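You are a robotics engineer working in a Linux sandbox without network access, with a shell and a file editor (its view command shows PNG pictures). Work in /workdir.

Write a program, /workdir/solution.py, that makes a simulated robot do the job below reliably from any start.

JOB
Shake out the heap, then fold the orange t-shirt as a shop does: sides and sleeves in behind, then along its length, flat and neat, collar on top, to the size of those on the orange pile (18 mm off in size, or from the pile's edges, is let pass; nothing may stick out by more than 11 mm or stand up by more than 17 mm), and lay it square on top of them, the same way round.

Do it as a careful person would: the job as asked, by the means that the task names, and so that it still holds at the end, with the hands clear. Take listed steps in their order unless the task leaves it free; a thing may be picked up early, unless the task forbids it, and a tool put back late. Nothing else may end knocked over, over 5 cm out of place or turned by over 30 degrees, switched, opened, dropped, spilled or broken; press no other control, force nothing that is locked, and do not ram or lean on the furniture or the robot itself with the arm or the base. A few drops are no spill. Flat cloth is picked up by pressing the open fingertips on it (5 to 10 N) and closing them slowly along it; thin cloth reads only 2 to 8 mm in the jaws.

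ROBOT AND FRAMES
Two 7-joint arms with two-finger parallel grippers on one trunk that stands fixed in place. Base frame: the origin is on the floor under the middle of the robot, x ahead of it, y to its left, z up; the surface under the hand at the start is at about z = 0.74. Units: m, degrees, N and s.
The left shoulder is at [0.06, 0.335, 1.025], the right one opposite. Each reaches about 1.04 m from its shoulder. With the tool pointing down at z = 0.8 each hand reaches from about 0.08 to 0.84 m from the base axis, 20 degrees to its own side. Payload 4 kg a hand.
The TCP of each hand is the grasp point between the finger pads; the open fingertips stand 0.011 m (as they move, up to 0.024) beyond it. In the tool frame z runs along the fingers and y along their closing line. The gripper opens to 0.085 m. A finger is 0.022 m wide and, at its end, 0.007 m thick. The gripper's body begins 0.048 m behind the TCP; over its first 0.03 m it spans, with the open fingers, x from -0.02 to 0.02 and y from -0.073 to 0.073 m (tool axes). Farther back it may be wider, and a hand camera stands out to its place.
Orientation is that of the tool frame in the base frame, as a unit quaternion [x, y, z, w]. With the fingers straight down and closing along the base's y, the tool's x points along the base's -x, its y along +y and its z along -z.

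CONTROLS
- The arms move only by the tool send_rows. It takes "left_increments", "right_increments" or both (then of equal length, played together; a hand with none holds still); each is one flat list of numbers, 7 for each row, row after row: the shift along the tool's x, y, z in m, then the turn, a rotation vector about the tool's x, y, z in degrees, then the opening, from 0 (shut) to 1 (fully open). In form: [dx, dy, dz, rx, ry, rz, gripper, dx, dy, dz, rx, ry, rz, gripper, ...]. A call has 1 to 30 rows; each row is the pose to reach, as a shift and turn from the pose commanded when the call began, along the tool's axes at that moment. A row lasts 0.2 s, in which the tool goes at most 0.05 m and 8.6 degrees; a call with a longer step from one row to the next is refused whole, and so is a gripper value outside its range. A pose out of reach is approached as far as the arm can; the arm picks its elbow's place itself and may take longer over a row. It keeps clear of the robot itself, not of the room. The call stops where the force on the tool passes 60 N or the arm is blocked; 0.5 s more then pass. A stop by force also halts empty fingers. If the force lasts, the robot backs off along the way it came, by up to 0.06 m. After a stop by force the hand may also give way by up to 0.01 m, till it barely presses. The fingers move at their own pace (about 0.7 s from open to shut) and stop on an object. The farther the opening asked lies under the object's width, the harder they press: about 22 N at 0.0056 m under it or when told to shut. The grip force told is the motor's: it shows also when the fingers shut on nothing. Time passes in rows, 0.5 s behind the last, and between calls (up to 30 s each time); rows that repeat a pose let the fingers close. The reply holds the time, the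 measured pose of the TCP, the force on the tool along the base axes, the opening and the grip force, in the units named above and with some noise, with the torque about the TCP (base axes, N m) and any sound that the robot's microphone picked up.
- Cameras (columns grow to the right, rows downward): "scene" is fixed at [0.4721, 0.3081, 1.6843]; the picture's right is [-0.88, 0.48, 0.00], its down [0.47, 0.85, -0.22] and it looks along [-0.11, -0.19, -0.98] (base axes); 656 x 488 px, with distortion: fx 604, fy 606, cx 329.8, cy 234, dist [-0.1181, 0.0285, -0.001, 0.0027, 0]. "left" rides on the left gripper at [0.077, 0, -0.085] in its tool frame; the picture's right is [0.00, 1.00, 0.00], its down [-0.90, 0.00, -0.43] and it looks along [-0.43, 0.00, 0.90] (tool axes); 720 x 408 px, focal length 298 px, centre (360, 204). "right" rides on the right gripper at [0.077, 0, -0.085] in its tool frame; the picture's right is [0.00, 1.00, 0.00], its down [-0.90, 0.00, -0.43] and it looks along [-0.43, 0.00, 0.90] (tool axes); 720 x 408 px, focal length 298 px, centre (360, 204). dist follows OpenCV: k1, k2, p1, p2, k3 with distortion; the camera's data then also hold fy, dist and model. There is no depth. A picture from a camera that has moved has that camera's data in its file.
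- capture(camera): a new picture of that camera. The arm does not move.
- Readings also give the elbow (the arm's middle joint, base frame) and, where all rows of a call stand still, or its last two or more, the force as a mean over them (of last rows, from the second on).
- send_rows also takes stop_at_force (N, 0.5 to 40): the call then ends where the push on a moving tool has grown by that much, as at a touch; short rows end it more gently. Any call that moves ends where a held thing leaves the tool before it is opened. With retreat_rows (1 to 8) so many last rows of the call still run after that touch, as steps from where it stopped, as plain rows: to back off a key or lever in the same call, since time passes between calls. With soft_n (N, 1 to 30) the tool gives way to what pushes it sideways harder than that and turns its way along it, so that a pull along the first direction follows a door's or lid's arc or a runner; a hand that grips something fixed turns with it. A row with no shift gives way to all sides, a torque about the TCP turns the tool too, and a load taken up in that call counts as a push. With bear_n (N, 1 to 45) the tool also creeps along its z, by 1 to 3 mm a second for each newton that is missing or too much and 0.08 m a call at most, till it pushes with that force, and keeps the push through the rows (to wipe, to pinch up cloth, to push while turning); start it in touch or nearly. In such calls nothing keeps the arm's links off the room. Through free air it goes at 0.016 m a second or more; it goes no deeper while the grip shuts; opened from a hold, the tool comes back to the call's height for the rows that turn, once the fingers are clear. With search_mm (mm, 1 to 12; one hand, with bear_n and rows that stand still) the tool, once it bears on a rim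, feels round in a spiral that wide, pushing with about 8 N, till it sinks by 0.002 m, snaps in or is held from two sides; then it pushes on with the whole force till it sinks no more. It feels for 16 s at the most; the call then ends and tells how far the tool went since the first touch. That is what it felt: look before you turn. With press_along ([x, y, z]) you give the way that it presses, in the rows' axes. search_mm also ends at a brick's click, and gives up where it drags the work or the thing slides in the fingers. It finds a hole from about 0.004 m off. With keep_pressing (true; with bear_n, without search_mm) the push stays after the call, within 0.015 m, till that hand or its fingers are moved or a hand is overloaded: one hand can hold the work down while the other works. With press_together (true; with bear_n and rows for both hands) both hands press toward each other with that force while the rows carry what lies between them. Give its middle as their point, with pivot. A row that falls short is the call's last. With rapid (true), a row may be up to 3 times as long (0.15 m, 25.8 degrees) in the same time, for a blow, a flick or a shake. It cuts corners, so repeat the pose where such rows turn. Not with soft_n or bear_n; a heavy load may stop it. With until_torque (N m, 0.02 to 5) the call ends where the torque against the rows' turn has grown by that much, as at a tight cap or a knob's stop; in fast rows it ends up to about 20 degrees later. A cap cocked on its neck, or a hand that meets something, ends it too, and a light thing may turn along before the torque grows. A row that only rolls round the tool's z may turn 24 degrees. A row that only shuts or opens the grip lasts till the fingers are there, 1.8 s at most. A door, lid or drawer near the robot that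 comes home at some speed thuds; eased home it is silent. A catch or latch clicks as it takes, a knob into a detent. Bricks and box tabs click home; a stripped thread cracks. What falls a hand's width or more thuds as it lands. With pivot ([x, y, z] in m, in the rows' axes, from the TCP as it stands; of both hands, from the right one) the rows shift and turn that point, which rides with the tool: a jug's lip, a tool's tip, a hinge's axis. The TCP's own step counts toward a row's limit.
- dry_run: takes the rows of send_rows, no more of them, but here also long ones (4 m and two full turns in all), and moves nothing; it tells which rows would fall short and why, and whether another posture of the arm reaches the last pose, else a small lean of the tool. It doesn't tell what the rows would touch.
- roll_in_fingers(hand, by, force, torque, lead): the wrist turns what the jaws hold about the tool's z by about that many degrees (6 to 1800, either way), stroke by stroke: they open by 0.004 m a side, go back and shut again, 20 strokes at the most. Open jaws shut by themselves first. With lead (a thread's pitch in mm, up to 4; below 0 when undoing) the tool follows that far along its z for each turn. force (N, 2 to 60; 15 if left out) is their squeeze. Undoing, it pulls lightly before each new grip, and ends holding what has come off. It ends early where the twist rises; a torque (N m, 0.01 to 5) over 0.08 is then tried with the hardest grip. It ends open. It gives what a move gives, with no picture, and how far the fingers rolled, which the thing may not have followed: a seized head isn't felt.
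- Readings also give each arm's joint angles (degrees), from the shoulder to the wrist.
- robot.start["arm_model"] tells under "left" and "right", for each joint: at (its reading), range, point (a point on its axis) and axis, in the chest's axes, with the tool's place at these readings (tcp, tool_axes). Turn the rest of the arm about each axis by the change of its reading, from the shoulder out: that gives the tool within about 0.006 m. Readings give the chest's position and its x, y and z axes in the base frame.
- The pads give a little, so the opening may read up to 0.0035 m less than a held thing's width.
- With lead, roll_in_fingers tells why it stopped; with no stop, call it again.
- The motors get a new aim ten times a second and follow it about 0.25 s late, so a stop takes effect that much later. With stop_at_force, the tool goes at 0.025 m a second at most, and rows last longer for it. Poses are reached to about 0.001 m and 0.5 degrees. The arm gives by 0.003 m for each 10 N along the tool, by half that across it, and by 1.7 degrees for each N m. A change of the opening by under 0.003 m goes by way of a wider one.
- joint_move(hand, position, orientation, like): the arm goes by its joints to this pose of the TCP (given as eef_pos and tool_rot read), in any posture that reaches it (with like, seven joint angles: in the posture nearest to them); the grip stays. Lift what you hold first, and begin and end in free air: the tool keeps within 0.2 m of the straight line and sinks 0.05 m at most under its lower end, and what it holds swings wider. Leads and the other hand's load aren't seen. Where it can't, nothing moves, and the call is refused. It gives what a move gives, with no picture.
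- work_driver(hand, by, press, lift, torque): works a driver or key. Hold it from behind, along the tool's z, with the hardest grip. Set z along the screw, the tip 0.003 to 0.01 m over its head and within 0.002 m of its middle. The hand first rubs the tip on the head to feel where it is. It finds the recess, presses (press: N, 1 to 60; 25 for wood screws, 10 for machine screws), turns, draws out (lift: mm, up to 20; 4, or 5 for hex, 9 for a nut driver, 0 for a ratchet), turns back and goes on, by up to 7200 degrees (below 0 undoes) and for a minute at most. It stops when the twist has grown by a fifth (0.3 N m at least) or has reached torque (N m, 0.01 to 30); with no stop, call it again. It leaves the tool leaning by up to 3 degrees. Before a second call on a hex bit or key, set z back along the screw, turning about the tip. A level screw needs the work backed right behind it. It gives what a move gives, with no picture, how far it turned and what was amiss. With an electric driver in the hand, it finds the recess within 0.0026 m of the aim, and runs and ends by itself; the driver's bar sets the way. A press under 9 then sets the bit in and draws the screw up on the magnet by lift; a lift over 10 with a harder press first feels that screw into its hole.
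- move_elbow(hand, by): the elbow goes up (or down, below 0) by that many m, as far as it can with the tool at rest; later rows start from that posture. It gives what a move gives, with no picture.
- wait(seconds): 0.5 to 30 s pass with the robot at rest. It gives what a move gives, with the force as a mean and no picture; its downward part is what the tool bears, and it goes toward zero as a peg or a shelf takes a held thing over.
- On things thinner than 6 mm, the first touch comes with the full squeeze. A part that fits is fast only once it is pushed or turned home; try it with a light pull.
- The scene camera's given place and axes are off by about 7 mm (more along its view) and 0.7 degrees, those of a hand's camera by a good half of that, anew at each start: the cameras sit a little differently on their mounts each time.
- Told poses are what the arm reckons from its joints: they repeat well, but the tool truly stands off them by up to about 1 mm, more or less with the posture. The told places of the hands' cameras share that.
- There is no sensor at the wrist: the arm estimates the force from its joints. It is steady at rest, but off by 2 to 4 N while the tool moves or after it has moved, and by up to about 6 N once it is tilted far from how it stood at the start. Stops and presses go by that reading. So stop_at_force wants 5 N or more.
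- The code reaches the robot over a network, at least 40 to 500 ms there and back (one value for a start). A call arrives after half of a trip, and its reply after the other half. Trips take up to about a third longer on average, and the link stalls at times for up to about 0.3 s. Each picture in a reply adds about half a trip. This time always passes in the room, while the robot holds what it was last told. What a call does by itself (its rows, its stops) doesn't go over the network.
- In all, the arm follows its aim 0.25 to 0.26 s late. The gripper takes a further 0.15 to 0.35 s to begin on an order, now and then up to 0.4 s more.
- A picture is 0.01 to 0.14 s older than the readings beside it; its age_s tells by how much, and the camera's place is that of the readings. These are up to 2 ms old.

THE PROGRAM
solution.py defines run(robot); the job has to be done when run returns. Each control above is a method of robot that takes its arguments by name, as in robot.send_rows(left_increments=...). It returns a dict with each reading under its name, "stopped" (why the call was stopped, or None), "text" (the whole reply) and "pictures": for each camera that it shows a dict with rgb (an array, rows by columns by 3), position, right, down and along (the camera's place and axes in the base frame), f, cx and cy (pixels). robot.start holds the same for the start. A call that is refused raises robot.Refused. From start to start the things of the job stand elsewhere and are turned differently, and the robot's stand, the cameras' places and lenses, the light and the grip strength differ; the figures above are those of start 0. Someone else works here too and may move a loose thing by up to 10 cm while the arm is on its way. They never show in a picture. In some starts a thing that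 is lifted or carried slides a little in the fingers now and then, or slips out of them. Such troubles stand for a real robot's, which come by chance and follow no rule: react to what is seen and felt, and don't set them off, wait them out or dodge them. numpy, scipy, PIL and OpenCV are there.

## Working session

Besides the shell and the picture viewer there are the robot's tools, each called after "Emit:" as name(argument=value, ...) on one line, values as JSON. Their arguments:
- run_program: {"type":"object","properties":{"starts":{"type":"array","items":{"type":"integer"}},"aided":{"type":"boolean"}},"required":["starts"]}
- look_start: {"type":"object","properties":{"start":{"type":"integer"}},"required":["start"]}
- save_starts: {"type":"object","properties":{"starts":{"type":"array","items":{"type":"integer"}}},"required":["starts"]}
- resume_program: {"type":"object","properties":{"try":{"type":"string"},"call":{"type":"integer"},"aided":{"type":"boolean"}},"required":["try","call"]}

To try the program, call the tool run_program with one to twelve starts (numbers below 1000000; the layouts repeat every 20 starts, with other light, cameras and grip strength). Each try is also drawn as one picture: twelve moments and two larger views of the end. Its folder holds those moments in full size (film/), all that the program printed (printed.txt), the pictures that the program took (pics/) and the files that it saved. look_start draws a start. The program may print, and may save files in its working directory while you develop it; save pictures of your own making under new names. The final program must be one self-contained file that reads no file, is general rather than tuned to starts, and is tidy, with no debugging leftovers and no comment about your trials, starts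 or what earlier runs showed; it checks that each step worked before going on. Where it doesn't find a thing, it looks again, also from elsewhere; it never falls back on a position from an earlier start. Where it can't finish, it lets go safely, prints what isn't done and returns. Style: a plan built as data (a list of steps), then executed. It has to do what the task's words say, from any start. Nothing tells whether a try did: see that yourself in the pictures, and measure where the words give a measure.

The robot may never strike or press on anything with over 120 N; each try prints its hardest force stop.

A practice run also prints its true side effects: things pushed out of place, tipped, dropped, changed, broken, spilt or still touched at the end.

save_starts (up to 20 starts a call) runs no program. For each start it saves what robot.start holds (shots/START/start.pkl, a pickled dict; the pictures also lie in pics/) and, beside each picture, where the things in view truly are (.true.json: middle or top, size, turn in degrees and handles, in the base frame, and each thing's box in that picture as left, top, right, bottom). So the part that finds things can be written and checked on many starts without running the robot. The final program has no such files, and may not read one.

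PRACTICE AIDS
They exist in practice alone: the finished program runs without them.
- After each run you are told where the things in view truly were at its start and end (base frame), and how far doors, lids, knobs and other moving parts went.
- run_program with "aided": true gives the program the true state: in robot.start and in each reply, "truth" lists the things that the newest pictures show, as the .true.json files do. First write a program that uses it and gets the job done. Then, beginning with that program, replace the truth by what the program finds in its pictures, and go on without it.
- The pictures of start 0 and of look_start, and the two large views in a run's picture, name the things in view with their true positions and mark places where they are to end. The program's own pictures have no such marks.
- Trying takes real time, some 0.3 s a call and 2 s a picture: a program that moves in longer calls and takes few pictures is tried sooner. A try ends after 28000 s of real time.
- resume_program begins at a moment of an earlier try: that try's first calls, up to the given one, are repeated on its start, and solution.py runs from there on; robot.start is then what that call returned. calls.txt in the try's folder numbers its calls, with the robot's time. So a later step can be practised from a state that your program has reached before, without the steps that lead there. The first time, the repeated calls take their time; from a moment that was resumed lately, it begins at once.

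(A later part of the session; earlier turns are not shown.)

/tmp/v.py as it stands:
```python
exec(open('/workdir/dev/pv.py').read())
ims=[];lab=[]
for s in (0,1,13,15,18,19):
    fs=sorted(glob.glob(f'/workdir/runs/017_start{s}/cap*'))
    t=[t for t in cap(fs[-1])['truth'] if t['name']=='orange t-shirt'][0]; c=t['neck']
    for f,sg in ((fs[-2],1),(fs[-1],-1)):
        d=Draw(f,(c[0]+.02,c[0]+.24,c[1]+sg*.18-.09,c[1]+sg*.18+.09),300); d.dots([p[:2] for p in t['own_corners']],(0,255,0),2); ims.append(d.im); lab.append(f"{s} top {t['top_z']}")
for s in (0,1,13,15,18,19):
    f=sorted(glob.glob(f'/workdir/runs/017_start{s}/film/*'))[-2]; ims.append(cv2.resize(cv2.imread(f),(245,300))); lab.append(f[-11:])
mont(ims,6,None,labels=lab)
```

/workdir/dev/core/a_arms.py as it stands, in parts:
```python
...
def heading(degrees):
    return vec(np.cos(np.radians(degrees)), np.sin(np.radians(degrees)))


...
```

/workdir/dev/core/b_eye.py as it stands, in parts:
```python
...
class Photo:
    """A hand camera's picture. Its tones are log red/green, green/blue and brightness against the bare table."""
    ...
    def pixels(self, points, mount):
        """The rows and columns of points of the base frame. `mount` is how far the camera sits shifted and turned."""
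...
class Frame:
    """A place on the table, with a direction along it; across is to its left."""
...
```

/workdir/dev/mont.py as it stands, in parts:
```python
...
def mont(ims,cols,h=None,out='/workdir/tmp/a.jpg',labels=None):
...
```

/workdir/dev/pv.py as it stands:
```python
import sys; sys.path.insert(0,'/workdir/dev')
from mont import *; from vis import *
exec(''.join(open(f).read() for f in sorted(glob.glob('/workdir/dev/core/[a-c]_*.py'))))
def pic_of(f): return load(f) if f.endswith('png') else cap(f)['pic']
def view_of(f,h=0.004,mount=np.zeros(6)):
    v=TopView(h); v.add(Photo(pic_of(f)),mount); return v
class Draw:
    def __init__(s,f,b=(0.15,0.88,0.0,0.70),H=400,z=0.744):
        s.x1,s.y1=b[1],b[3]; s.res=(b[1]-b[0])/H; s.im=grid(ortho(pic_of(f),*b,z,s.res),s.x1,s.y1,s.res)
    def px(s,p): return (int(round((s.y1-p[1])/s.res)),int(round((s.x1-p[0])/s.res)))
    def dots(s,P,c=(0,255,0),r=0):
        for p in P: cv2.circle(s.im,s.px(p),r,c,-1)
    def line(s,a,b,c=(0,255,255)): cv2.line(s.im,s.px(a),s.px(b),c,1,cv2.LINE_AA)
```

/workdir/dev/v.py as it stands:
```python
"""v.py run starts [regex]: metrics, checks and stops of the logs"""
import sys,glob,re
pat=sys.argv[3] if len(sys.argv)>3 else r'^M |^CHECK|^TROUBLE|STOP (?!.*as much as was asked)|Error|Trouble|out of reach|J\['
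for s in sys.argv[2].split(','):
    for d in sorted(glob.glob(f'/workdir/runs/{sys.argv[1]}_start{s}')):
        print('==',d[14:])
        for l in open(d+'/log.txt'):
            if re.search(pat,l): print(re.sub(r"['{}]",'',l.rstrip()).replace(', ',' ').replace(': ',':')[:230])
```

```bash
cd /workdir/dev; for r in 052 054 055; do python3 v.py $r '*' '^M (turn_face_down|slide_left|fold_right|slide_aslant|heights)' | cut -c1-150; done | awk '{print}' | sed 's/M //; s/let:[0-9]* //; s/hem:.*//' | head -230
```

```text
== 052_start40
turn_face_down o:[796 310] b:-0.4 L:488 1:[167 169 172 241 183 247] -1:[169 169 172 238 167 245] 
fold_right o:[798 412] b:-0.0 L:488 1:[106 106 104 102 100 106] -1:[166 168 174 236 163 238] 
slide_aslant o:[878 402] b:38.2 L:483 1:[107 106 106 107 107 108] -1:[168 170 174 245 166 253] 
heights [13 26 37 41 42] at [-98 -86]
heights [14 27 35 39 40] at [-61 39]
== 052_start42
turn_face_down o:[774 297] b:0.4 L:477 1:[169 170 171 207 175 228] -1:[170 170 171 194 162 202] 
slide_left o:[774 394] b:0.0 L:474 1:[170 172 172 217 167 234] -1:[172 172 172 191 154 206] 
fold_right o:[778 395] b:-0.0 L:478 1:[101 105 103 103 101 105] -1:[169 171 171 189 159 205] 
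slide_aslant o:[876 401] b:37.8 L:476 1:[102 106 105 108 107 109] -1:[174 174 174 206 165 219] 
heights [10 25 35 40 41] at [-89 -85]
heights [11 25 32 37 37] at [-45 5]
== 052_start43
turn_face_down o:[779 339] b:1.0 L:484 1:[165 169 171 226 168 235] -1:[165 169 173 226 173 243] 
slide_left o:[780 430] b:0.2 L:482 1:[172 174 175 250 165 263] -1:[170 174 177 217 171 229] 
fold_right o:[784 432] b:0.0 L:486 1:[106 110 108 106 108 110] -1:[166 170 172 212 171 226] 
slide_aslant o:[876 400] b:38.7 L:482 1:[109 108 108 108 112 113] -1:[170 173 175 260 173 273] 
heights [10 24 34 39 41] at [-93 -84]
heights [9 23 29 34 35] at [-63 19]
== 052_start44
turn_face_down o:[768 296] b:0.1 L:476 1:[162 166 172 217 161 239] -1:[164 166 170 210 169 223] 
slide_left o:[769 393] b:-1.1 L:476 1:[170 170 174 259 160 268] -1:[167 169 172 201 163 212] 
fold_right o:[772 393] b:-0.0 L:476 1:[105 105 103 101 97 107] -1:[167 171 177 207 170 219] 
slide_aslant o:[878 396] b:37.6 L:474 1:[104 106 105 107 105 107] -1:[174 176 179 263 178 275] 
heights [10 21 29 32 33] at [-97 -93]
heights [13 24 30 33 35] at [73 -79]
== 052_start45
turn_face_down o:[783 298] b:2.6 L:487 1:[167 171 173 206 171 210] -1:[169 172 173 203 181 210] 
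slide_left o:[782 393] b:1.5 L:484 1:[172 176 174 239 163 247] -1:[174 175 176 195 173 210] 
fold_right o:[785 396] b:1.4 L:488 1:[104 105 104 102 102 106] -1:[169 171 172 192 171 206] 
slide_aslant o:[875 461] b:39.5 L:485 1:[104 105 104 102 102 106] -1:[171 175 176 207 178 222] 
heights [12 26 39 44 45] at [-85 81]
heights [13 28 34 37 38] at [-54 63]
== 052_start46
turn_face_down o:[777 287] b:2.1 L:483 1:[164 169 172 217 169 218] -1:[170 170 170 222 171 233] 
fold_right o:[780 380] b:0.0 L:482 1:[102 108 106 104 103 108] -1:[174 172 170 202 174 204] 
slide_aslant o:[877 400] b:39.0 L:479 1:[105 107 104 101 104 107] -1:[177 176 176 257 174 272] 
heights [13 23 33 38 39] at [-92 -91]
heights [13 23 30 33 33] at [-93 -43]
== 052_start47
turn_face_down o:[772 303] b:1.8 L:488 1:[170 171 173 222 172 225] -1:[168 172 172 199 171 214] 
slide_left o:[774 398] b:1.4 L:485 1:[172 173 176 251 170 264] -1:[171 175 176 196 171 215] 
fold_right o:[778 399] b:1.3 L:489 1:[105 106 105 102 99 108] -1:[169 174 174 195 173 214] 
slide_aslant o:[877 401] b:38.3 L:483 1:[105 106 105 102 103 108] -1:[174 176 175 205 178 218] 
heights [13 26 39 43 44] at [-96 -85]
heights [11 23 32 37 38] at [-109 -101]
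== 052_start48
turn_face_down o:[778 319] b:-0.0 L:486 1:[169 173 173 213 180 235] -1:[173 173 173 198 173 213] 
slide_left o:[777 414] b:-1.3 L:483 1:[171 175 174 248 167 267] -1:[175 175 174 195 170 205] 
fold_right o:[782 421] b:-0.0 L:488 1:[105 105 103 101 95 105] -1:[169 171 173 196 173 207] 
slide_aslant o:[877 437] b:38.1 L:484 1:[104 105 104 104 101 105] -1:[172 174 176 263 173 272] 
heights [12 24 32 40 42] at [-94 -83]
heights [10 22 28 32 32] at [-109 -63]
== 052_start49
turn_face_down o:[771 279] b:-0.7 L:485 1:[172 171 172 240 174 244] -1:[168 171 172 217 186 220] 
slide_left o:[771 374] b:-1.8 L:481 1:[173 172 174 250 171 266] -1:[171 174 176 213 181 213] 
fold_right o:[773 370] b:-3.6 L:485 1:[106 106 106 108 107 110] -1:[172 172 171 203 178 206] 
slide_aslant o:[877 400] b:39.2 L:483 1:[106 107 106 108 109 111] -1:[176 176 174 253 188 267] 
heights [12 24 33 40 41] at [-76 -82]
heights [10 19 27 31 32] at [-54 28]
== 052_start52
turn_face_down o:[774 328] b:1.3 L:479 1:[163 169 172 227 166 245] -1:[167 169 174 241 173 255] 
slide_left o:[776 423] b:0.3 L:480 1:[169 174 175 248 169 263] -1:[172 172 177 219 174 224] 
fold_right o:[780 423] b:0.0 L:484 1:[103 105 103 103 105 105] -1:[169 171 175 217 178 223] 
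slide_aslant o:[877 399] b:38.4 L:483 1:[103 106 105 106 110 112] -1:[174 176 177 262 185 276] 
heights [15 26 33 36 36] at [-64 47]
heights [14 24 31 33 34] at [-113 89]
== 052_start53
turn_face_down o:[814 297] b:-0.0 L:486 1:[171 169 169 238 169 253] -1:[169 169 173 206 175 229] 
slide_left o:[814 393] b:-1.3 L:483 1:[175 170 172 250 162 263] -1:[171 170 172 205 171 227] 
fold_right o:[818 395] b:0.0 L:486 1:[109 109 109 107 103 111] -1:[167 169 175 210 177 231] 
slide_aslant o:[878 465] b:38.4 L:482 1:[109 109 108 107 103 110] -1:[171 175 181 278 177 284] 
heights [13 24 32 36 37] at [-95 -96]
== 052_start55
turn_face_down o:[778 291] b:0.8 L:486 1:[165 169 174 201 177 218] -1:[173 171 172 214 166 224] 
slide_left o:[778 386] b:0.5 L:484 1:[170 175 176 206 172 223] -1:[174 175 176 209 166 225] 
fold_right o:[782 392] b:2.1 L:484 1:[103 108 105 100 97 108] -1:[169 173 177 213 172 230] 
slide_aslant o:[878 399] b:37.9 L:483 1:[102 108 106 103 98 108] -1:[176 177 181 265 172 273] 
heights [15 26 36 40 41] at [-86 -80]
== 054_start61
turn_face_down o:[777 291] b:1.8 L:481 1:[166 167 169 218 166 225] -1:[164 167 167 199 169 224] 
slide_left o:[777 381] b:0.8 L:478 1:[171 173 173 247 163 262] -1:[171 175 175 203 167 225] 
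turn_face_down o:[773 293] b:1.1 L:476 1:[161 169 172 209 161 228] -1:[165 169 172 199 150 209] 
slide_left o:[774 387] b:0.1 L:474 1:[169 173 175 218 157 237] -1:[169 173 173 188 152 199] 
fold_right o:[776 381] b:-1.4 L:477 1:[100 107 104 106 104 107] -1:[172 175 172 187 163 195] 
slide_aslant o:[876 403] b:39.3 L:475 1:[103 106 106 105 102 106] -1:[174 176 176 255 165 270] 
heights [9 23 34 39 40] sure 0.84
heights [10 23 32 39 40] sure 0.85
heights [9 23 32 38 39] sure 0.86
== 054_start62
turn_face_down o:[775 295] b:1.5 L:484 1:[168 173 172 209 193 226] -1:[172 173 172 201 167 218] 
slide_left o:[776 390] b:0.6 L:483 1:[170 175 174 255 175 271] -1:[174 175 174 197 169 218] 
fold_right o:[779 391] b:2.4 L:486 1:[106 106 105 101 98 107] -1:[174 178 181 208 178 229] 
slide_aslant o:[876 399] b:38.3 L:481 1:[107 106 107 105 103 107] -1:[177 180 183 230 176 241] 
heights [14 26 40 45 46] sure 0.85
heights [14 26 35 43 44] sure 0.86
heights [14 26 35 43 44] sure 0.87
heights [11 24 33 41 42] sure 0.86
heights [13 26 36 43 44] sure 0.87
turn_face_down o:[772 288] b:0.1 L:486 1:[166 172 175 201 193 223] -1:[170 172 175 202 172 233] 
slide_left o:[773 383] b:-0.6 L:485 1:[170 177 174 215 188 234] -1:[172 175 176 198 172 227] 
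fold_right o:[775 375] b:-0.9 L:486 1:[103 107 105 104 101 107] -1:[179 181 183 206 183 233] 
slide_aslant o:[876 402] b:38.5 L:483 1:[103 106 105 105 101 107] -1:[181 183 187 225 180 252] 
heights [14 27 36 40 52] sure 0.85
heights [15 28 37 41 41] sure 0.85
heights [11 25 34 39 39] sure 0.86
== 054_start66
turn_face_down o:[772 284] b:0.7 L:487 1:[165 172 171 211 175 225] -1:[169 172 173 200 163 217] 
slide_left o:[772 378] b:-0.0 L:482 1:[174 176 174 231 172 260] -1:[174 176 176 200 158 218] 
fold_right o:[775 381] b:1.1 L:486 1:[104 107 105 103 99 107] -1:[172 176 178 203 163 222] 
slide_aslant o:[876 401] b:38.5 L:485 1:[105 107 104 101 106 107] -1:[172 176 181 258 167 265] 
heights [12 25 32 34 35] sure 0.75
heights [10 22 28 32 33] sure 0.7
== 054_start67
turn_face_down o:[771 303] b:2.0 L:481 1:[158 165 171 219 173 221] -1:[162 164 168 195 156 211] 
slide_left o:[772 396] b:1.5 L:479 1:[164 167 172 240 167 255] -1:[166 169 174 199 160 216] 
fold_right o:[774 391] b:-0.0 L:482 1:[107 107 104 103 103 109] -1:[171 171 171 195 165 211] 
slide_aslant o:[875 403] b:37.9 L:480 1:[109 108 107 110 115 116] -1:[173 175 174 203 163 214] 
heights [10 24 35 40 41] sure 0.84
heights [10 24 30 35 38] sure 0.85
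heights [9 23 29 35 37] sure 0.85
turn_face_down o:[774 298] b:-0.3 L:480 1:[164 175 171 217 163 226] -1:[170 173 173 212 154 218] 
slide_left o:[775 394] b:-1.4 L:480 1:[168 175 174 235 166 243] -1:[172 175 174 212 155 219] 
fold_right o:[778 396] b:-2.0 L:483 1:[105 105 105 106 107 108] -1:[167 170 170 206 156 213] 
slide_aslant o:[876 400] b:39.2 L:481 1:[105 105 105 107 109 110] -1:[170 173 174 254 174 270] 
heights [12 29 37 41 43] sure 0.85
heights [9 24 32 37 37] sure 0.86
== 054_start70
turn_face_down o:[772 348] b:-0.0 L:484 1:[170 170 172 204 178 234] -1:[170 170 172 225 167 240] 
slide_left o:[770 427] b:-1.2 L:482 1:[173 173 172 209 171 241] -1:[171 173 174 205 153 212] 
fold_right o:[776 432] b:-0.0 L:488 1:[104 106 104 100 96 106] -1:[166 168 172 205 159 214] 
slide_aslant o:[875 400] b:37.9 L:480 1:[102 107 105 106 103 107] -1:[172 172 174 257 164 263] 
turn_face_down o:[774 356] b:0.0 L:484 1:[172 172 174 204 179 228] -1:[170 172 174 224 182 230] 
slide_left o:[773 425] b:-1.7 L:483 1:[174 173 175 216 173 237] -1:[166 175 175 203 163 204] 
fold_right o:[775 427] b:-1.1 L:485 1:[106 106 102 100 97 106] -1:[166 174 176 200 166 207] 
slide_aslant o:[877 399] b:37.3 L:481 1:[105 106 104 104 106 108] -1:[177 177 177 260 184 269] 
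heights [10 24 34 38 38] sure 0.84
heights [10 22 31 37 37] sure 0.86
== 054_start71
turn_face_down o:[776 312] b:-0.0 L:484 1:[174 172 172 199 172 220] -1:[170 172 174 231 160 240] 
slide_left o:[778 407] b:-1.3 L:483 1:[174 174 175 212 172 234] -1:[171 174 175 223 158 224] 
fold_right o:[784 413] b:0.0 L:488 1:[105 105 105 101 97 105] -1:[161 167 171 225 156 225] 
slide_aslant o:[875 403] b:39.2 L:482 1:[106 106 104 101 97 107] -1:[165 170 176 266 162 274] 
== 054_start73
turn_face_down o:[806 304] b:-0.8 L:486 1:[164 166 168 231 168 246] -1:[168 168 170 200 175 222] 
slide_left o:[806 400] b:-2.0 L:483 1:[169 170 173 247 160 261] -1:[170 170 172 199 173 227] 
fold_right o:[808 400] b:-1.8 L:485 1:[103 106 104 101 100 106] -1:[169 170 173 201 178 228] 
slide_aslant o:[878 400] b:37.9 L:484 1:[104 105 105 106 107 109] -1:[173 172 174 231 178 250] 
turn_face_down o:[798 304] b:-1.3 L:485 1:[165 169 170 205 187 235] -1:[167 169 170 199 170 223] 
slide_left o:[799 402] b:-2.0 L:484 1:[170 171 171 218 181 244] -1:[171 169 171 201 170 226] 
fold_right o:[803 403] b:-1.5 L:488 1:[104 105 104 102 101 106] -1:[166 168 171 203 175 229] 
slide_aslant o:[877 403] b:38.7 L:481 1:[104 104 105 104 103 106] -1:[169 170 174 229 169 248] 
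heights [15 29 38 42 42] sure 0.84
heights [12 25 34 41 42] sure 0.86
heights [13 26 34 40 41] sure 0.87
== 054_start74
turn_face_down o:[856 278] b:-0.5 L:491 1:[171 169 171 217 182 222] -1:[170 169 172 240 181 254] 
slide_left o:[858 377] b:-0.5 L:489 1:[175 172 173 244 175 258] -1:[169 172 173 209 161 211] 
fold_right o:[860 373] b:-0.0 L:490 1:[107 109 107 105 103 111] -1:[173 175 179 215 168 217] 
slide_aslant o:[882 398] b:31.0 L:490 1:[107 110 109 111 113 113] -1:[174 175 179 261 184 272] 
heights [14 25 37 44 46] sure 0.84
heights [14 24 32 36 36] sure 0.85
heights [14 25 33 37 38] sure 0.85
turn_face_down o:[850 268] b:-1.7 L:484 1:[167 166 171 205 173 232] -1:[165 166 169 233 171 247] 
slide_left o:[852 367] b:-1.4 L:480 1:[170 170 173 208 167 233] -1:[166 170 173 195 159 196] 
fold_right o:[855 361] b:-1.3 L:483 1:[104 106 106 104 98 107] -1:[169 174 177 201 172 201] 
slide_aslant o:[880 408] b:35.3 L:480 1:[105 107 106 105 100 107] -1:[170 175 180 264 176 275] 
heights [14 27 37 42 43] sure 0.86
heights [15 25 32 35 35] sure 0.87
== 054_start76
turn_face_down o:[772 313] b:-0.6 L:485 1:[170 171 174 234 185 249] -1:[170 171 172 223 158 235] 
slide_left o:[774 408] b:-1.9 L:483 1:[175 175 177 247 184 257] -1:[173 176 176 194 169 202] 
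fold_right o:[777 403] b:-4.3 L:487 1:[103 107 106 109 107 110] -1:[175 174 169 189 181 194] 
slide_aslant o:[874 400] b:40.2 L:484 1:[104 106 106 107 102 108] -1:[178 175 173 244 176 267] 
heights [15 27 38 44 45] sure 0.84
== 054_start77
turn_face_down o:[770 303] b:-1.0 L:481 1:[168 170 172 240 170 244] -1:[167 171 172 229 169 242] 
slide_left o:[771 398] b:-2.5 L:481 1:[173 172 175 258 171 270] -1:[170 173 174 207 164 209] 
fold_right o:[772 394] b:-4.2 L:483 1:[105 107 106 106 105 108] -1:[172 173 170 200 169 203] 
slide_aslant o:[873 403] b:40.3 L:481 1:[106 107 106 105 101 108] -1:[174 176 174 248 173 265] 
heights [13 23 33 37 37] sure 0.83
turn_face_down o:[778 306] b:0.5 L:485 1:[168 171 172 217 168 235] -1:[170 171 174 226 183 233] 
slide_left o:[778 402] b:-0.1 L:484 1:[170 175 173 232 162 247] -1:[172 173 176 221 184 223] 
fold_right o:[780 404] b:-1.0 L:487 1:[104 106 104 104 104 107] -1:[168 170 170 214 183 215] 
slide_aslant o:[878 399] b:38.5 L:484 1:[104 105 105 106 106 108] -1:[173 174 174 252 178 269] 
heights [9 24 35 45 46] sure 0.8
heights [9 25 36 45 46] sure 0.82
heights [11 23 32 35 36] sure 0.84
== 054_start78
turn_face_down o:[768 276] b:0.8 L:481 1:[170 168 171 205 166 231] -1:[168 170 173 208 168 227] 
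slide_left o:[771 370] b:-0.5 L:480 1:[174 173 172 248 168 265] -1:[172 173 176 206 169 221] 
fold_right o:[774 370] b:0.0 L:482 1:[106 106 106 102 99 106] -1:[172 174 178 207 177 224] 
slide_aslant o:[878 402] b:39.5 L:483 1:[107 106 106 102 98 107] -1:[173 176 182 236 182 256] 
heights [13 25 37 40 41] sure 0.84
heights [14 24 36 41 42] sure 0.86
heights [13 23 35 37 38] sure 0.85
== 054_start79
turn_face_down o:[770 294] b:0.7 L:483 1:[168 169 171 208 178 230] -1:[170 169 171 209 164 212] 
slide_left o:[772 392] b:-0.0 L:480 1:[170 172 172 254 170 268] -1:[172 172 174 203 167 210] 
fold_right o:[776 391] b:0.0 L:484 1:[109 107 109 107 105 109] -1:[171 173 175 205 174 211] 
slide_aslant o:[877 400] b:38.9 L:479 1:[109 106 109 108 109 110] -1:[175 176 179 252 180 262] 
heights [23 32 42 47 48] sure 0.84
heights [19 28 35 40 40] sure 0.85
== 055_start100
turn_face_down o:[799 304] b:-1.9 L:485 1:[171 170 173 211 176 239] -1:[171 170 172 227 170 233] 
slide_left o:[799 401] b:-2.9 L:484 1:[173 172 174 221 177 245] -1:[170 171 173 223 171 224] 
fold_right o:[801 401] b:-2.9 L:485 1:[103 108 106 104 102 108] -1:[168 169 171 223 172 224] 
slide_aslant o:[877 419] b:39.2 L:482 1:[104 108 107 106 104 108] -1:[168 171 174 257 170 265] 
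heights [11 22 33 37 38] sure 0.84
heights [12 24 31 36 36] sure 0.85
== 055_start101
turn_face_down o:[768 281] b:0.0 L:474 1:[165 167 171 204 162 211] -1:[167 167 169 210 149 229] 
slide_left o:[768 378] b:0.4 L:471 1:[170 169 173 206 155 216] -1:[168 171 173 217 148 234] 
fold_right o:[772 378] b:0.0 L:476 1:[106 104 106 104 106 106] -1:[168 170 172 213 154 232] 
slide_aslant o:[873 402] b:39.4 L:474 1:[108 105 106 104 107 109] -1:[170 171 173 264 153 274] 
heights [13 24 40 45 47] sure 0.84
heights [14 24 40 45 46] sure 0.84
heights [13 23 39 45 45] sure 0.84
heights [13 24 39 45 46] sure 0.83
turn_face_down o:[774 288] b:0.3 L:488 1:[164 172 175 215 189 234] -1:[172 174 175 206 174 210] 
slide_left o:[774 385] b:-0.0 L:484 1:[167 175 175 248 181 263] -1:[173 175 175 193 163 207] 
fold_right o:[776 389] b:0.0 L:486 1:[105 107 105 105 105 107] -1:[167 171 171 189 162 203] 
slide_aslant o:[876 402] b:39.1 L:487 1:[105 106 105 105 108 109] -1:[171 173 175 259 174 272] 
heights [9 26 38 42 43] sure 0.83
heights [10 24 32 38 40] sure 0.85
heights [9 23 31 37 39] sure 0.86
heights [11 25 33 39 41] sure 0.85
heights [11 25 33 39 41] sure 0.86
== 055_start103
```

```bash
cd /workdir; cd dev; python3 v.py 055 '*' '^M (slide_left|slide_aslant|heights)' | cut -c1-150 | sed 's/M //; s/let:[0-9]* //; s/hem:.*//' | tail -62
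```

```text
slide_aslant o:[876 401] b:37.6 L:483 1:[100 105 103 105 106 108] -1:[181 183 184 270 186 276] 
heights [15 27 36 39 40] sure 0.85
heights [14 23 30 35 35] sure 0.85
== 055_start104
slide_left o:[784 389] b:1.9 L:482 1:[170 174 174 229 164 238] -1:[171 174 175 202 166 225] 
slide_aslant o:[875 402] b:38.0 L:479 1:[111 109 109 112 112 113] -1:[172 176 178 279 167 283] 
heights [13 25 35 39 40] sure 0.84
heights [10 23 30 33 33] sure 0.86
== 055_start105
slide_left o:[782 385] b:1.5 L:485 1:[168 176 175 237 164 250] -1:[174 176 176 203 179 222] 
slide_aslant o:[877 402] b:39.3 L:486 1:[105 104 104 105 106 108] -1:[174 175 176 259 183 274] 
heights [16 27 36 49 50] sure 0.84
heights [15 27 36 49 51] sure 0.84
heights [17 28 37 50 52] sure 0.83
heights [15 26 35 50 51] sure 0.84
slide_left o:[769 392] b:-1.4 L:482 1:[175 174 175 212 168 234] -1:[175 175 174 199 169 206] 
slide_aslant o:[878 398] b:38.2 L:476 1:[108 107 109 111 113 114] -1:[174 175 178 267 176 277] 
heights [15 24 40 50 51] sure 0.85
heights [14 24 40 47 49] sure 0.85
heights [17 26 41 50 52] sure 0.85
heights [15 24 40 48 49] sure 0.85
slide_left o:[765 390] b:-1.6 L:481 1:[177 174 176 251 163 263] -1:[171 176 175 206 163 208] 
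slide_aslant o:[879 400] b:39.3 L:480 1:[106 107 106 108 105 108] -1:[171 175 177 259 173 269] 
heights [17 27 36 48 49] sure 0.85
heights [17 27 36 47 48] sure 0.85
heights [13 24 32 35 35] sure 0.86
== 055_start108
slide_left o:[776 420] b:-2.2 L:483 1:[170 173 176 246 168 260] -1:[169 173 175 205 178 206] 
slide_aslant o:[874 438] b:38.9 L:482 1:[106 105 105 102 105 106] -1:[171 175 178 266 178 275] 
heights [7 20 32 41 42] sure 0.82
heights [9 23 34 42 42] sure 0.8
heights [12 24 31 35 36] sure 0.83
== 055_start109
slide_left o:[772 376] b:-2.0 L:483 1:[173 176 176 256 174 270] -1:[174 176 176 196 176 209] 
slide_aslant o:[880 400] b:38.2 L:481 1:[105 107 105 107 105 107] -1:[171 173 174 253 176 267] 
heights [19 28 37 41 42] sure 0.84
heights [17 26 32 35 35] sure 0.86
== 055_start112
slide_left o:[772 427] b:-0.5 L:476 1:[171 172 171 206 160 222] -1:[171 172 173 210 152 222] 
slide_aslant o:[879 403] b:39.1 L:479 1:[108 107 106 101 95 109] -1:[164 169 180 279 155 281] 
heights [16 26 37 41 42] sure 0.86
heights [8 21 31 35 36] sure 0.86
== 055_start113
slide_left o:[804 388] b:-1.7 L:488 1:[173 172 174 252 172 263] -1:[173 174 174 205 180 226] 
slide_aslant o:[880 458] b:36.9 L:484 1:[111 109 110 110 110 111] -1:[175 176 178 264 183 275] 
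heights [14 27 37 44 45] sure 0.84
heights [12 25 32 34 35] sure 0.86
== 055_start114
slide_left o:[863 364] b:-1.7 L:489 1:[171 174 174 248 171 262] -1:[173 174 175 217 185 219] 
slide_aslant o:[880 414] b:34.9 L:488 1:[108 108 107 108 108 109] -1:[170 171 172 247 182 261] 
heights [17 28 37 40 41] sure 0.84
heights [14 27 33 36 36] sure 0.86
== 055_start115
slide_left o:[774 387] b:-0.8 L:481 1:[169 173 176 219 168 240] -1:[165 173 174 230 168 248] 
slide_aslant o:[877 401] b:38.2 L:480 1:[103 104 104 107 104 108] -1:[172 177 178 247 173 267] 
heights [14 27 42 48 48] sure 0.84
heights [12 23 33 37 37] sure 0.84
== 055_start118
slide_left o:[780 365] b:2.9 L:483 1:[165 175 174 247 165 261] -1:[174 174 176 207 165 229] 
slide_aslant o:[880 400] b:37.6 L:480 1:[104 107 106 109 116 116] -1:[173 172 172 208 166 233] 
heights [11 27 37 39 39] sure 0.85
heights [12 26 35 38 39] sure 0.86
```

```bash
cd /workdir/runs; ls 055_start100 055_start100/film | head -60; ls 054_start66 | head -40; cat /workdir/dev/fin.py
```

```text
055_start100:
calls.txt
cap_001_left_survey.pkl
cap_002_left_find_folded.pkl
cap_003_left_find_shirt.pkl
cap_004_left_find_shirt.pkl
cap_005_left_find_shirt.pkl
cap_006_left_find_shirt.pkl
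cap_007_left_find_shirt.pkl
cap_008_left_find_shirt.pkl
cap_009_left_find_shirt.pkl
cap_010_left_find_shirt.pkl
cap_011_left_calibrate.pkl
cap_012_left_calibrate.pkl
cap_013_left_calibrate.pkl
cap_014_left_find_shirt.pkl
cap_015_left_find_shirt.pkl
cap_016_left_find_shirt.pkl
cap_017_left_find_shirt.pkl
cap_018_left_find_shirt.pkl
cap_019_left_find_shirt.pkl
cap_020_left_find_shirt.pkl
cap_021_left_find_shirt.pkl
cap_022_left_find_shirt.pkl
cap_023_left_find_shirt.pkl
cap_024_left_find_shirt.pkl
cap_025_left_find_shirt.pkl
cap_026_left_find_shirt.pkl
cap_027_left_find_shirt.pkl
cap_028_left_find_shirt.pkl
cap_029_left_find_shirt.pkl
cap_030_left_find_shirt.pkl
cap_031_left_find_shirt.pkl
cap_032_left_find_shirt.pkl
cap_033_left_find_shirt.pkl
cap_034_left_find_shirt.pkl
cap_035_left_find_shirt.pkl
cap_036_left_heights.pkl
cap_037_left_heights.pkl
cap_038_left_find_folded.pkl
cap_039_left_find_shirt.pkl
cap_040_left_find_folded.pkl
cap_041_left_find_folded.pkl
cap_042_left_heights.pkl
cap_043_left_heights.pkl
film
film.png
log.txt
pics
printed.txt
solution.py

055_start100/film:
00_0s.png
01_25s.png
02_45s.png
03_72s.png
04_101s.png
05_135s.png
06_161s.png
calls.txt
cap_001_left_survey.pkl
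cap_002_left_find_folded.pkl
cap_003_left_find_folded.pkl
cap_004_left_find_folded.pkl
cap_005_left_find_shirt.pkl
cap_006_left_find_folded.pkl
cap_007_left_find_shirt.pkl
cap_008_left_find_shirt.pkl
cap_009_left_find_shirt.pkl
cap_010_left_find_shirt.pkl
cap_011_left_find_shirt.pkl
cap_012_left_find_shirt.pkl
cap_013_left_find_shirt.pkl
cap_014_left_find_shirt.pkl
cap_015_left_find_shirt.pkl
cap_016_left_calibrate.pkl
cap_017_left_calibrate.pkl
cap_018_left_calibrate.pkl
cap_019_left_find_shirt.pkl
cap_020_left_find_shirt.pkl
cap_021_left_find_shirt.pkl
cap_022_left_find_shirt.pkl
cap_023_left_find_shirt.pkl
cap_024_left_find_shirt.pkl
cap_025_left_find_shirt.pkl
cap_026_left_find_shirt.pkl
cap_027_left_find_shirt.pkl
cap_028_left_find_shirt.pkl
cap_029_left_find_shirt.pkl
cap_030_left_find_shirt.pkl
cap_031_left_find_shirt.pkl
cap_032_left_find_shirt.pkl
cap_033_left_heights.pkl
cap_034_left_heights.pkl
cap_035_left_find_folded.pkl
cap_036_left_find_shirt.pkl
cap_037_left_find_folded.pkl
cap_038_left_find_folded.pkl
cap_039_left_heights.pkl
"""fin.py run: true end state against the top shirt of the pile (aided runs)"""
import pickle,glob,sys,numpy as np
for d in sorted(glob.glob(f'/workdir/runs/{sys.argv[1]}_start*'),key=lambda d:int(d.split('start')[-1])):
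    pile=None
    for f in sorted(glob.glob(d+'/cap*')):
        for x in pickle.load(open(f,'rb'))['truth'] or []:
            if x['name']=='folded orange t-shirt' and x['centre'][2]>.76: pile=x
            if x['name']=='orange t-shirt': t=x
    a=np.radians(pile['yaw']+90); R=np.array([[np.cos(a),np.sin(a)],[-np.sin(a),np.cos(a)]]); loc=lambda p:(np.array(p)[...,:2]-pile['centre'][:2])@R.T*1000
    c=loc(t['corners']+t['own_corners']+[t['neck']]); C=c[:4]
    print(d.split('start')[-1],'top',round((t['top_z']-.781)*1000),'edges(near,far,right,left; + = beyond)',[int(round(v)) for v in(-c[:,0].min()-122,c[:,0].max()-122,-c[:,1].min()-107.5,c[:,1].max()-107.5)],'corners',' '.join('%d,%d'%tuple(p) for p in sorted(C.tolist(),key=lambda p:(p[0]>0,p[1]))),'neck %d,%d'%tuple(c[-1]))
```

```bash
cd /workdir/dev; cat sq.py; cat pv.py | head -40; cat mont.py | head -40; grep -n "STEP\|cap " ../runs/055_start105/log.txt | sed -n 18,50p
```

```text
"""sq.py run starts [regex of the preceding action] : one row per start: first look after each action"""
exec(open('/workdir/dev/pv.py').read())
import re,argparse
ap=argparse.ArgumentParser(); ap.add_argument('run'); ap.add_argument('starts'); ap.add_argument('pat',nargs='?',default='draw_out|lay_toward|lay_flat'); ap.add_argument('-c',type=int,default=10); ap.add_argument('-H',type=int,default=150); ap.add_argument('-b',default='0.18,0.86,0.02,0.68'); ap.add_argument('-f',action='store_true'); ap.add_argument('-z',type=float,default=0.744); ap.add_argument('-l',type=int,default=99); ap.add_argument('-m',action='store_true')
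a=ap.parse_args(); ims=[];lab=[]
for s in a.starts.split(','):
    for d in sorted(glob.glob(f'/workdir/runs/{a.run}_start{s}'),key=lambda d:int(d.split('start')[-1])):
        last=None; row=[]
        for l in open(d+'/log.txt'):
            m=re.search(r"(\w+)/(release|slip_off) |(\w+)/slide/slide ",l)
            if m: last=(m.group(1) or m.group(3)) if m.group(1)!='fold' else 'fold'
            m=re.match(r'#(\d+) cap (\d+) ',l)
            if m and last and 'find_folded' not in l:
                if re.search(a.pat,last):
                    f=glob.glob(d+f'/cap_{int(m.group(2)):03d}*')[0]; b=tuple(map(float,a.b.split(','))); D=Draw(f,b,a.H,a.z); im=D.im if a.m else ortho(pic_of(f),*b,a.z,D.res)
                    row.append((im,f"{d.split('start')[-1]} #{m.group(1)} {last.replace('fold_','')[:8]}"))
                last=None
        row=row[-a.l:]
        if not row: continue
        if not a.f: row=row[:a.c]; row+=[(np.zeros_like(row[0][0]),'')]*(a.c-len(row))
        ims+=[r[0] for r in row]; lab+=[r[1] for r in row]
mont(ims,min(a.c,len(ims)),None,labels=lab)
import sys; sys.path.insert(0,'/workdir/dev')
from mont import *; from vis import *
exec(''.join(open(f).read() for f in sorted(glob.glob('/workdir/dev/core/[a-c]_*.py'))))
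def pic_of(f): return load(f) if f.endswith('png') else cap(f)['pic']
def view_of(f,h=0.004,mount=np.zeros(6)):
    v=TopView(h); v.add(Photo(pic_of(f)),mount); return v
class Draw:
    def __init__(s,f,b=(0.15,0.88,0.0,0.70),H=400,z=0.744):
        s.x1,s.y1=b[1],b[3]; s.res=(b[1]-b[0])/H; s.im=grid(ortho(pic_of(f),*b,z,s.res),s.x1,s.y1,s.res)
    def px(s,p): return (int(round((s.y1-p[1])/s.res)),int(round((s.x1-p[0])/s.res)))
    def dots(s,P,c=(0,255,0),r=0):
        for p in P: cv2.circle(s.im,s.px(p),r,c,-1)
    def line(s,a,b,c=(0,255,255)): cv2.line(s.im,s.px(a),s.px(b),c,1,cv2.LINE_AA)
import sys,glob,pickle,cv2,numpy as np
def mont(ims,cols,h=None,out='/workdir/tmp/a.jpg',labels=None):
    h=h or ims[0].shape[0]
    ims=[cv2.resize(m,(int(m.shape[1]*h/m.shape[0]),h),interpolation=cv2.INTER_AREA) for m in ims]
    w=max(m.shape[1] for m in ims)
    ims=[np.pad(m,((0,2),(0,w-m.shape[1]+2),(0,0))) for m in ims]
    for i,m in enumerate(ims):
        if labels: cv2.putText(m,str(labels[i]),(3,14),0,0.45,(255,0,0),1,cv2.LINE_AA)
    while len(ims)%cols: ims.append(np.zeros_like(ims[0]))
    cv2.imwrite(out,np.vstack([np.hstack(ims[i:i+cols]) for i in range(0,len(ims),cols)]),[cv2.IMWRITE_JPEG_QUALITY,92])
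def cap(f): return pickle.load(open(f,'rb'))
def bgr(f): return np.ascontiguousarray(cap(f)['pic']['rgb'][:,:,::-1])
import json
def load(png):
    p=json.load(open(png[:-4]+'.json')); p['rgb']=np.ascontiguousarray(cv2.imread(png)[:,:,::-1]); return p
def truth0(s): return json.load(open(f'/workdir/shots/{s}/pics/000_scene.true.json'))['things']
66:STEP turn_face_down call 56 t 112
69:STEP slide_left call 56 t 112
75:#62 cap 15 left slide_left/look/find_shirt 
78:STEP fold_right call 62 t 126
85:#69 cap 16 left fold_right/look/find_shirt 
88:STEP slide_aslant call 69 t 142
96:#77 cap 17 left slide_aslant/look/find_shirt 
98:#79 cap 18 left slide_aslant/look/find_shirt 
100:#81 cap 19 left slide_aslant/look/find_shirt 
103:STEP fold_left call 81 t 164
110:#88 cap 20 left fold_left/look/find_shirt 
113:STEP slide_straight call 88 t 181
121:#96 cap 21 left slide_straight/look/find_shirt 
124:STEP fold_length call 96 t 199
131:#103 cap 22 left fold_length/look_closely/find_shirt 
135:#106 cap 23 left is_level/heights/heights 
137:#108 cap 24 left is_level/heights/heights 
140:#110 cap 25 left is_level/heights/heights 
142:#112 cap 26 left is_level/heights/heights 
149:#116 cap 27 left take_stock/find_pile/find_folded 
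151:#118 cap 28 left take_stock/look/find_shirt 
153:#120 cap 29 left take_stock/look/find_shirt 
155:#122 cap 30 left take_stock/look_closely/find_shirt 
159:#125 cap 31 left is_level/heights/heights 
161:#127 cap 32 left is_level/heights/heights 
164:#129 cap 33 left is_level/heights/heights 
166:#131 cap 34 left is_level/heights/heights 
178:STEP shake_out call 131 t 245
186:#139 cap 35 left shake_out/look/find_shirt 
188:#141 cap 36 left shake_out/look/find_shirt 
196:#149 cap 37 left shake_out/look/find_shirt 
198:#151 cap 38 left shake_out/look/find_shirt 
207:#160 cap 39 left shake_out/look/find_shirt 
```

```bash
cd /workdir/dev; cat > slv.py <<'EOF'
"""slv.py side(1/-1) run:start ... : the sleeve before and after its slide, in the shirt's frame"""
exec(open('/workdir/dev/pv.py').read())
import re,ast
side=int(sys.argv[1]); ims=[]; lab=[]
before,after=("turn_face_down","slide_left") if side==1 else ("fold_right","slide_aslant")
def crop(f,o,b):
    fr=Frame(np.array(o)/1000,-heading(b)); A,C=np.meshgrid(np.arange(0.24,0.50,0.0014),side*np.arange(0.12,0.30,0.0014),indexing='ij')
    P=fr.origin+A[...,None]*fr.along+C[...,None]*fr.across; P=np.dstack([P,np.full(A.shape,0.748)]); ph=Photo(pic_of(f)); r,c=(x.astype(np.float32) for x in ph.pixels(P,np.zeros(6)))
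    im=cv2.remap(ph.camera['rgb'],c,r,cv2.INTER_CUBIC)[...,::-1].astype(np.float32); g=im[...,2]; m=np.median(g[:,:20]); return np.clip(im*(190/m),0,255).astype(np.uint8)
for a in sys.argv[2:]:
    run,s=a.split(':'); d=f'/workdir/runs/{run}_start{s}'; caps=[]; prev=None; fresh=False
    for l in open(d+'/log.txt'):
        m=re.match(r'#(\d+) cap (\d+) ',l)
        if re.search(r'/(release|slip_off|slide) ',l): fresh=True
        if m and fresh and 'calibrate' not in l: last=glob.glob(d+f'/cap_{int(m.group(2)):03d}*')[0]; fresh=False
        if l.startswith('M '+before) or l.startswith('M '+after):
            D=ast.literal_eval(l.split(' ',2)[2]); 
            if 'o' not in D or side not in D: continue
            im=crop(last,D['o'],D['b'])
            if l.startswith('M '+before): prev=(im,D[side][-1])
            elif prev: ims+=[np.hstack([prev[0],im])]; lab+=[f"{s}: {prev[1]}>{D[side][-1]}"]
mont(ims,min(6,len(ims)),None,labels=lab)
EOF
python3 slv.py 1 052:42 052:45 052:55 052:44 054:61 054:62 054:67 054:70 054:73 054:74 055:100 055:101 055:104 055:105 055:112 055:115
```

```text
(no output)
```

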